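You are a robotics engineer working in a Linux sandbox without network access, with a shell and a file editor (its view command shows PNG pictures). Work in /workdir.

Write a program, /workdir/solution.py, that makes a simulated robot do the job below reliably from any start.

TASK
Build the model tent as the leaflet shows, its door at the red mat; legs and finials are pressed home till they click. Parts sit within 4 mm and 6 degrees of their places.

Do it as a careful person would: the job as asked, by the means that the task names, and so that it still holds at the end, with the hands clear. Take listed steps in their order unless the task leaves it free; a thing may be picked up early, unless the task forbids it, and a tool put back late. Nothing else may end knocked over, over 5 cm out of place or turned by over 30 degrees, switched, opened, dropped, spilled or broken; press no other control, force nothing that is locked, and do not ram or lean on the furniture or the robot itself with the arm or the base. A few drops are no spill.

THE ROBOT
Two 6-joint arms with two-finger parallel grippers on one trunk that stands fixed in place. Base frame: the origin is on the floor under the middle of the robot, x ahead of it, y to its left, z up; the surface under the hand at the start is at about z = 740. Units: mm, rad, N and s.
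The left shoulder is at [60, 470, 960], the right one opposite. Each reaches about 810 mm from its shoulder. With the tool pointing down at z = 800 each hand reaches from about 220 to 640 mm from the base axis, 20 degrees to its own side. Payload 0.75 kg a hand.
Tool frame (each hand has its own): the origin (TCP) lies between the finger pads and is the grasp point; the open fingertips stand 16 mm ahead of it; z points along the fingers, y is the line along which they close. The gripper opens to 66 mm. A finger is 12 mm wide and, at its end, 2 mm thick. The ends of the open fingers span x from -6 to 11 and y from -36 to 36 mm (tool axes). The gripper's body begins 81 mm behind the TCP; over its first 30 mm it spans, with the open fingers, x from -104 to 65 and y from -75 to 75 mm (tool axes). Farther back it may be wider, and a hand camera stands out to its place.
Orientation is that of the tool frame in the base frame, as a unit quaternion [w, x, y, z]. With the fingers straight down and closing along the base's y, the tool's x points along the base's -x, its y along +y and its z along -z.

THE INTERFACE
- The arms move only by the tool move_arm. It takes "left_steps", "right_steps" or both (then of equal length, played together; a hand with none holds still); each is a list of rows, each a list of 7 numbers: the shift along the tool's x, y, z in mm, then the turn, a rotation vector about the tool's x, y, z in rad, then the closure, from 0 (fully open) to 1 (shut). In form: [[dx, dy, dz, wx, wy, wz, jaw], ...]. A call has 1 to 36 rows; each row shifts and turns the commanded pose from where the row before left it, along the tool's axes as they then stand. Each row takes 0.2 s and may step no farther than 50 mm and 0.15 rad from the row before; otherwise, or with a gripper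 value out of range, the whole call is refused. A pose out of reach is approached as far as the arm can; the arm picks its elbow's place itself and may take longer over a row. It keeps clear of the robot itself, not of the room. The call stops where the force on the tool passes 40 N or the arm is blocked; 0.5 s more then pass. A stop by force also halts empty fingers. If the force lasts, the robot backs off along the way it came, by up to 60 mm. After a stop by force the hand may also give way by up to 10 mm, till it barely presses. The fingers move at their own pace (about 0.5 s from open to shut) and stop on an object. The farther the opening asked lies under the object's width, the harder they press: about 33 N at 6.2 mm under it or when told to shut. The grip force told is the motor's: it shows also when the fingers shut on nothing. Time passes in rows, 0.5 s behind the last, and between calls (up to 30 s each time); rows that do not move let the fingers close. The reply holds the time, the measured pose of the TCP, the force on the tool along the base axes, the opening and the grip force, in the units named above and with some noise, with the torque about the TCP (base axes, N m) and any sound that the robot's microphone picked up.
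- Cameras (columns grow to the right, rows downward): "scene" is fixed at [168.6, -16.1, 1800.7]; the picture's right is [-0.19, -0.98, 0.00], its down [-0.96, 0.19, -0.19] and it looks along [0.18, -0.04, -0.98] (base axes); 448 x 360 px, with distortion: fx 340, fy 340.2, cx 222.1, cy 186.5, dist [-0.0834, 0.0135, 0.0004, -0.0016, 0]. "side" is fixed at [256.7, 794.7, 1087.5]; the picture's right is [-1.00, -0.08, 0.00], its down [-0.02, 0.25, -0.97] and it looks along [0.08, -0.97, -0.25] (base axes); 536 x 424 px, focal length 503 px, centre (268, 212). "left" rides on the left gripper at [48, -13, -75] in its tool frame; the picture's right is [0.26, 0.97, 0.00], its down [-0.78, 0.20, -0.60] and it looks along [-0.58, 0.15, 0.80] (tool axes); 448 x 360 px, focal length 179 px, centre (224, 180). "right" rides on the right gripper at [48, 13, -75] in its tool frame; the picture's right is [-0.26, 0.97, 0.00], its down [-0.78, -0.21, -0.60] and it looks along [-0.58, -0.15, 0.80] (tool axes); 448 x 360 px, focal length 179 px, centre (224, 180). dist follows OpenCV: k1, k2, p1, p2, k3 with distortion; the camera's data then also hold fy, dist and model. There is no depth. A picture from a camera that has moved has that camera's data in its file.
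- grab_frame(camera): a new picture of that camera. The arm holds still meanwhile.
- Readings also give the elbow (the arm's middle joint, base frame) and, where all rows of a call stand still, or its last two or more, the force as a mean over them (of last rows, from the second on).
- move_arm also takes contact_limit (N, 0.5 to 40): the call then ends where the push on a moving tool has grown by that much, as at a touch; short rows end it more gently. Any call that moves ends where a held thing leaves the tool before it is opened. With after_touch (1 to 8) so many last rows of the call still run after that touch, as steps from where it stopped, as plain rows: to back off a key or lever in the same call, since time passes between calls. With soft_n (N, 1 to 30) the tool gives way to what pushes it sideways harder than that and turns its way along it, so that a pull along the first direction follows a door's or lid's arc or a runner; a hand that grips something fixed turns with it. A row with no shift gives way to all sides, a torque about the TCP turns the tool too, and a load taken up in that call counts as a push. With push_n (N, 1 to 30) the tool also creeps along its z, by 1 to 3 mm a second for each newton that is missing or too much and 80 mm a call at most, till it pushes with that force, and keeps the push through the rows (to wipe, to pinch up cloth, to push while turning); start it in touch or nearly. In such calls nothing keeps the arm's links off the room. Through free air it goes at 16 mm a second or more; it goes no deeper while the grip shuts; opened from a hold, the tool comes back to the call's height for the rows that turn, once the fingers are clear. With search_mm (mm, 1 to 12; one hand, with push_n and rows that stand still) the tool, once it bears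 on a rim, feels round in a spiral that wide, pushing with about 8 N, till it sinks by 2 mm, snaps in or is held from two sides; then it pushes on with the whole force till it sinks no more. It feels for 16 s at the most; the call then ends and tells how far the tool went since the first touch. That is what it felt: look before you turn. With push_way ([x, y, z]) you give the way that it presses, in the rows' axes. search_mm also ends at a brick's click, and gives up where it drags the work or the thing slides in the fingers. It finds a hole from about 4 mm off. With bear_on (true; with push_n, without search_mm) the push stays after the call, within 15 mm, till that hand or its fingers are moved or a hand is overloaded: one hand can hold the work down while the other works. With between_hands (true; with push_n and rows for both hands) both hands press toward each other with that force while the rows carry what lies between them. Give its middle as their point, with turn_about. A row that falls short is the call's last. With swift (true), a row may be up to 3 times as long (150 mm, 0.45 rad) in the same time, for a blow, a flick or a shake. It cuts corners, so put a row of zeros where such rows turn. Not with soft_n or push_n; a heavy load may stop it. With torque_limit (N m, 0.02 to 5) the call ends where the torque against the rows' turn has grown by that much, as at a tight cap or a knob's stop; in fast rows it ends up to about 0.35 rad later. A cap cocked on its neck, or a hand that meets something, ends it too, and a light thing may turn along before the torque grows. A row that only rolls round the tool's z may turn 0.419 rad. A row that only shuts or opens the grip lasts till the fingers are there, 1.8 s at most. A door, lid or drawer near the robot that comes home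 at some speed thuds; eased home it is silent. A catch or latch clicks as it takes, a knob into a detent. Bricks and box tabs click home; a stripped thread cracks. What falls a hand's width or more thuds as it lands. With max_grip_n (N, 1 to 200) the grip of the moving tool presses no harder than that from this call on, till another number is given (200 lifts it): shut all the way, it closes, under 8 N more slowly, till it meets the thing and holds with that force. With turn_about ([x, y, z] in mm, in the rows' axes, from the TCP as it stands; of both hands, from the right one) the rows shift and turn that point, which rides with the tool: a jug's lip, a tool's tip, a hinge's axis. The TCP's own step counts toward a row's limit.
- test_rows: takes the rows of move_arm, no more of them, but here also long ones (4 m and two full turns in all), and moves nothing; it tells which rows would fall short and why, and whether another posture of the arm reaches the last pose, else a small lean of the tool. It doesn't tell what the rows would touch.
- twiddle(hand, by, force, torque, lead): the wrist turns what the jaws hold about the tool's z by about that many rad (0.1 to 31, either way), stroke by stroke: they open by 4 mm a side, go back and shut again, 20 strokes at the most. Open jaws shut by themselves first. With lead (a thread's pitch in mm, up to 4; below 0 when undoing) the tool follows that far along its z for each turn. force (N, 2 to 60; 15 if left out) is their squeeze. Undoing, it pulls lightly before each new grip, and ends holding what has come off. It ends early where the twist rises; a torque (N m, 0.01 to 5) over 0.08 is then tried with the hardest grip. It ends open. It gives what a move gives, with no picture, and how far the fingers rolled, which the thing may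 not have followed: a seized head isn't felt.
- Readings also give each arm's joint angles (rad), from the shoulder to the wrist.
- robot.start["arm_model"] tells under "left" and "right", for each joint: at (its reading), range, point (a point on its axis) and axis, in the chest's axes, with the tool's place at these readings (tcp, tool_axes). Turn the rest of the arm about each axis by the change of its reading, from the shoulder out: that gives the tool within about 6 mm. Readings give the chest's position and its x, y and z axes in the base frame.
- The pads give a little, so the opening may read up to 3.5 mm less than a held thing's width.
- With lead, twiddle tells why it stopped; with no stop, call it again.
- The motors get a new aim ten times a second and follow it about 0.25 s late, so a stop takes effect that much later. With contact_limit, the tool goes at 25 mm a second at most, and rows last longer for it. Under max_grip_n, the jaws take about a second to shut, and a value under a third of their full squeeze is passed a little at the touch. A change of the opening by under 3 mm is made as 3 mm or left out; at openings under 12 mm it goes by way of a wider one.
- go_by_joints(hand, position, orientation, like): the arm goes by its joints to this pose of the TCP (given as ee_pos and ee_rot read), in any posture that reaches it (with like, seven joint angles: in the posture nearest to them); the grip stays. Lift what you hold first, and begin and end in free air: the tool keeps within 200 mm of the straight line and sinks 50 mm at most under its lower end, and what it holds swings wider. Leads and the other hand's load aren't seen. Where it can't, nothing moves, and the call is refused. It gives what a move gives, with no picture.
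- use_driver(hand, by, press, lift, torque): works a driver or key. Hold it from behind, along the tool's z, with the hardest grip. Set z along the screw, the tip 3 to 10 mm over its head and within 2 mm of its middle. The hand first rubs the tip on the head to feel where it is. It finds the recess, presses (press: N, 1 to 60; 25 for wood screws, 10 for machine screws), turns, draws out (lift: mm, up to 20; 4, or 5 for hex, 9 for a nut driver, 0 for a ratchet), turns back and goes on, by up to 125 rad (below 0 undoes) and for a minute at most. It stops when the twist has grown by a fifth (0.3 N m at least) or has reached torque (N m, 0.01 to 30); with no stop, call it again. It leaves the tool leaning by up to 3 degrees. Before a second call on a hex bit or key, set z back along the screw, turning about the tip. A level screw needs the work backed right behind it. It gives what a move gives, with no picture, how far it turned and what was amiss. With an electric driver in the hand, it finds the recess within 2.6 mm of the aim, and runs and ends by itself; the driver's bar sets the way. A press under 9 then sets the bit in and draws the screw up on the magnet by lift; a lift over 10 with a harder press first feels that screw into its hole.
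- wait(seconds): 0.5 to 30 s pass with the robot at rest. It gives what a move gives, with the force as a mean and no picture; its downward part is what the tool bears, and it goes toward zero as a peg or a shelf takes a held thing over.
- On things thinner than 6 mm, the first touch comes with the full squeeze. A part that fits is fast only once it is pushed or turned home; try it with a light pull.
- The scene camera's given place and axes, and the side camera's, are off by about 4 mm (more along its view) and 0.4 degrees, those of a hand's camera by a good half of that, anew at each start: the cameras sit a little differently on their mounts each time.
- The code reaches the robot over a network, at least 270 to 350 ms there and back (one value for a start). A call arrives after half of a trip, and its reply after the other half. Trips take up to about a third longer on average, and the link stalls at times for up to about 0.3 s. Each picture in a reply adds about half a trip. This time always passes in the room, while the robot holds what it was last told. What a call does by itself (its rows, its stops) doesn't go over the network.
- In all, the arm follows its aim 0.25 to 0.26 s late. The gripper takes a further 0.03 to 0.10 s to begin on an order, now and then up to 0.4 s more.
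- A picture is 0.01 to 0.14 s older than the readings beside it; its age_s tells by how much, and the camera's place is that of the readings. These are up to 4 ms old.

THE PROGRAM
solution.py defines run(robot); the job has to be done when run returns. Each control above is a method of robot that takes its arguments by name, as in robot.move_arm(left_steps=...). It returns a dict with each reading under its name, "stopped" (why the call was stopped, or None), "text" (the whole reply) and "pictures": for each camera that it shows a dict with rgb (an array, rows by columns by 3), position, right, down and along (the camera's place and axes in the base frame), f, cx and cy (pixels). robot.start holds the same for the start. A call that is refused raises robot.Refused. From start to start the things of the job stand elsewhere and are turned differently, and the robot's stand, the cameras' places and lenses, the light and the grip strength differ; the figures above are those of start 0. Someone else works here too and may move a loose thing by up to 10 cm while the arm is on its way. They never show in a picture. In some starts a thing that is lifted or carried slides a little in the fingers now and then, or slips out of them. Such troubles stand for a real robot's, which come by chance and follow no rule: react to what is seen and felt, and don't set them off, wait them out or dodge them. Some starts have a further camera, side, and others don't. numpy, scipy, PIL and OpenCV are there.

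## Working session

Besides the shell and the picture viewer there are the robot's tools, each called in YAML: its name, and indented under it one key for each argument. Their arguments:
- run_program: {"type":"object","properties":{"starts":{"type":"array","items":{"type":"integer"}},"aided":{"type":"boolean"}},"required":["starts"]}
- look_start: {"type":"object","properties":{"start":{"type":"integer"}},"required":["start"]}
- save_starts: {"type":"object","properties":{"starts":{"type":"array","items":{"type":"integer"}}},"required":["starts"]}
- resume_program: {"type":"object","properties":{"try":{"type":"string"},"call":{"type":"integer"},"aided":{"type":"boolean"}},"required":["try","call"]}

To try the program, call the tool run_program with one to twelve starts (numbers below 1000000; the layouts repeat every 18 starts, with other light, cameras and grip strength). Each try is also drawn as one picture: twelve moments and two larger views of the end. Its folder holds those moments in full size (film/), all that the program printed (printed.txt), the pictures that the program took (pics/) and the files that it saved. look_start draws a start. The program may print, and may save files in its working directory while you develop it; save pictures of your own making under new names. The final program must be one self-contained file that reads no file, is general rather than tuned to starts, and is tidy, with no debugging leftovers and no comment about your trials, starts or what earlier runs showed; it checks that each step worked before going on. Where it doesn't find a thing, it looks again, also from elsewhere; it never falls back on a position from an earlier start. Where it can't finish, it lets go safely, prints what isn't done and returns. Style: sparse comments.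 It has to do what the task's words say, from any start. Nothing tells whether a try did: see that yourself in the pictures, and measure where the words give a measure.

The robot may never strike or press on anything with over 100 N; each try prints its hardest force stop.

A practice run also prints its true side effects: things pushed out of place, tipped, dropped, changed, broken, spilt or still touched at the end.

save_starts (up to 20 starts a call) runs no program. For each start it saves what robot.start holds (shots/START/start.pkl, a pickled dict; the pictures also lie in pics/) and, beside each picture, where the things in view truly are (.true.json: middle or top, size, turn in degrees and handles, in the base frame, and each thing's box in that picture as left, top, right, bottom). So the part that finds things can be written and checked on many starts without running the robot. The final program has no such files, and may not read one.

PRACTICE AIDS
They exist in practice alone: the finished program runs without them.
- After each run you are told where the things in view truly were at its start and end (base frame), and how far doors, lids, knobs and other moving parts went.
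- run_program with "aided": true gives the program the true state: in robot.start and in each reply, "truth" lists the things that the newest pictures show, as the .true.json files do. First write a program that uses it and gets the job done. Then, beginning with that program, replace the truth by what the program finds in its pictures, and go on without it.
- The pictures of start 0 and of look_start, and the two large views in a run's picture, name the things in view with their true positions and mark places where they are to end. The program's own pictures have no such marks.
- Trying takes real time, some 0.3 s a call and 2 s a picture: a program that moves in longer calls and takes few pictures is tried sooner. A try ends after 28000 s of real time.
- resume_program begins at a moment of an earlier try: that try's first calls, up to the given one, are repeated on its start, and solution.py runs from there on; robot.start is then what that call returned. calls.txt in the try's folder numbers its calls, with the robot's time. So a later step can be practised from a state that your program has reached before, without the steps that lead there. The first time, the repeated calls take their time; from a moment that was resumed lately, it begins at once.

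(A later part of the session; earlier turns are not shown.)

```bash
cd /workdir && for d in runs/025_start*; do cmp -s $d/solution.py solution.py && s=same || s=DIFFERENT; echo "== $d ($s): $(sort $d/printed.txt | uniq -c | tr -s ' ' | tr '\n' ';')"; done; echo; grep -nE "open\(|truth|pickle|\.save|imwrite|debug|TODO|trial|earlier" solution.py; grep -nE "^(import|from) " solution.py; grep -n "print(" solution.py; python -c "import solution; print(solution.run)"
```

```text
== runs/025_start198 (same):  1 The tent is built.;
== runs/025_start201 (same):  1 Setback: the finial has moved; 1 The tent is built.;
== runs/025_start202 (same):  1 Setback: the finial does not reach its place in this grip; 1 The tent is built.;
== runs/025_start203 (same):  1 Setback: the finial has moved; 1 The tent is built.;
== runs/025_start204 (same):  1 Not in place: finial; 4 Setback: no grip serves for the finial; 1 Setback: the finial has left the fingers;
== runs/025_start205 (same):  1 The tent is built.;
== runs/025_start207 (same):  1 Setback: the finial has moved; 1 The tent is built.;
== runs/025_start208 (same):  2 Setback: the finial has moved; 1 The tent is built.;
== runs/025_start210 (same):  1 The tent is built.;
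== runs/025_start211 (same):  1 Setback: the finial has moved; 1 Setback: the finial is not where it was; 1 The tent is built.;
== runs/025_start212 (same):  1 The tent is built.;
== runs/025_start215 (same):  1 The tent is built.;

838:        start, best = self.save(), None
847:                best = support, guess, self.save() if guess else start, found
1269:        resting, before = RESTING.get(kind, pose()), self.world.save()
8:import itertools
9:import re
10:from collections import namedtuple
11:from functools import partial
13:import cv2
14:import numpy as np
15:from scipy.spatial import ConvexHull, cKDTree
16:from scipy.spatial.transform import Rotation
2013:                print('Setback:', setback)
2028:                print('Setback:', setback)
2036:        print('Cannot go on:', error)
2039:    print('Not in place: ' + ', '.join(slot.kind for slot in left) if left else 'The tent is built.')
<function run at 0x7f90b7666660>
```

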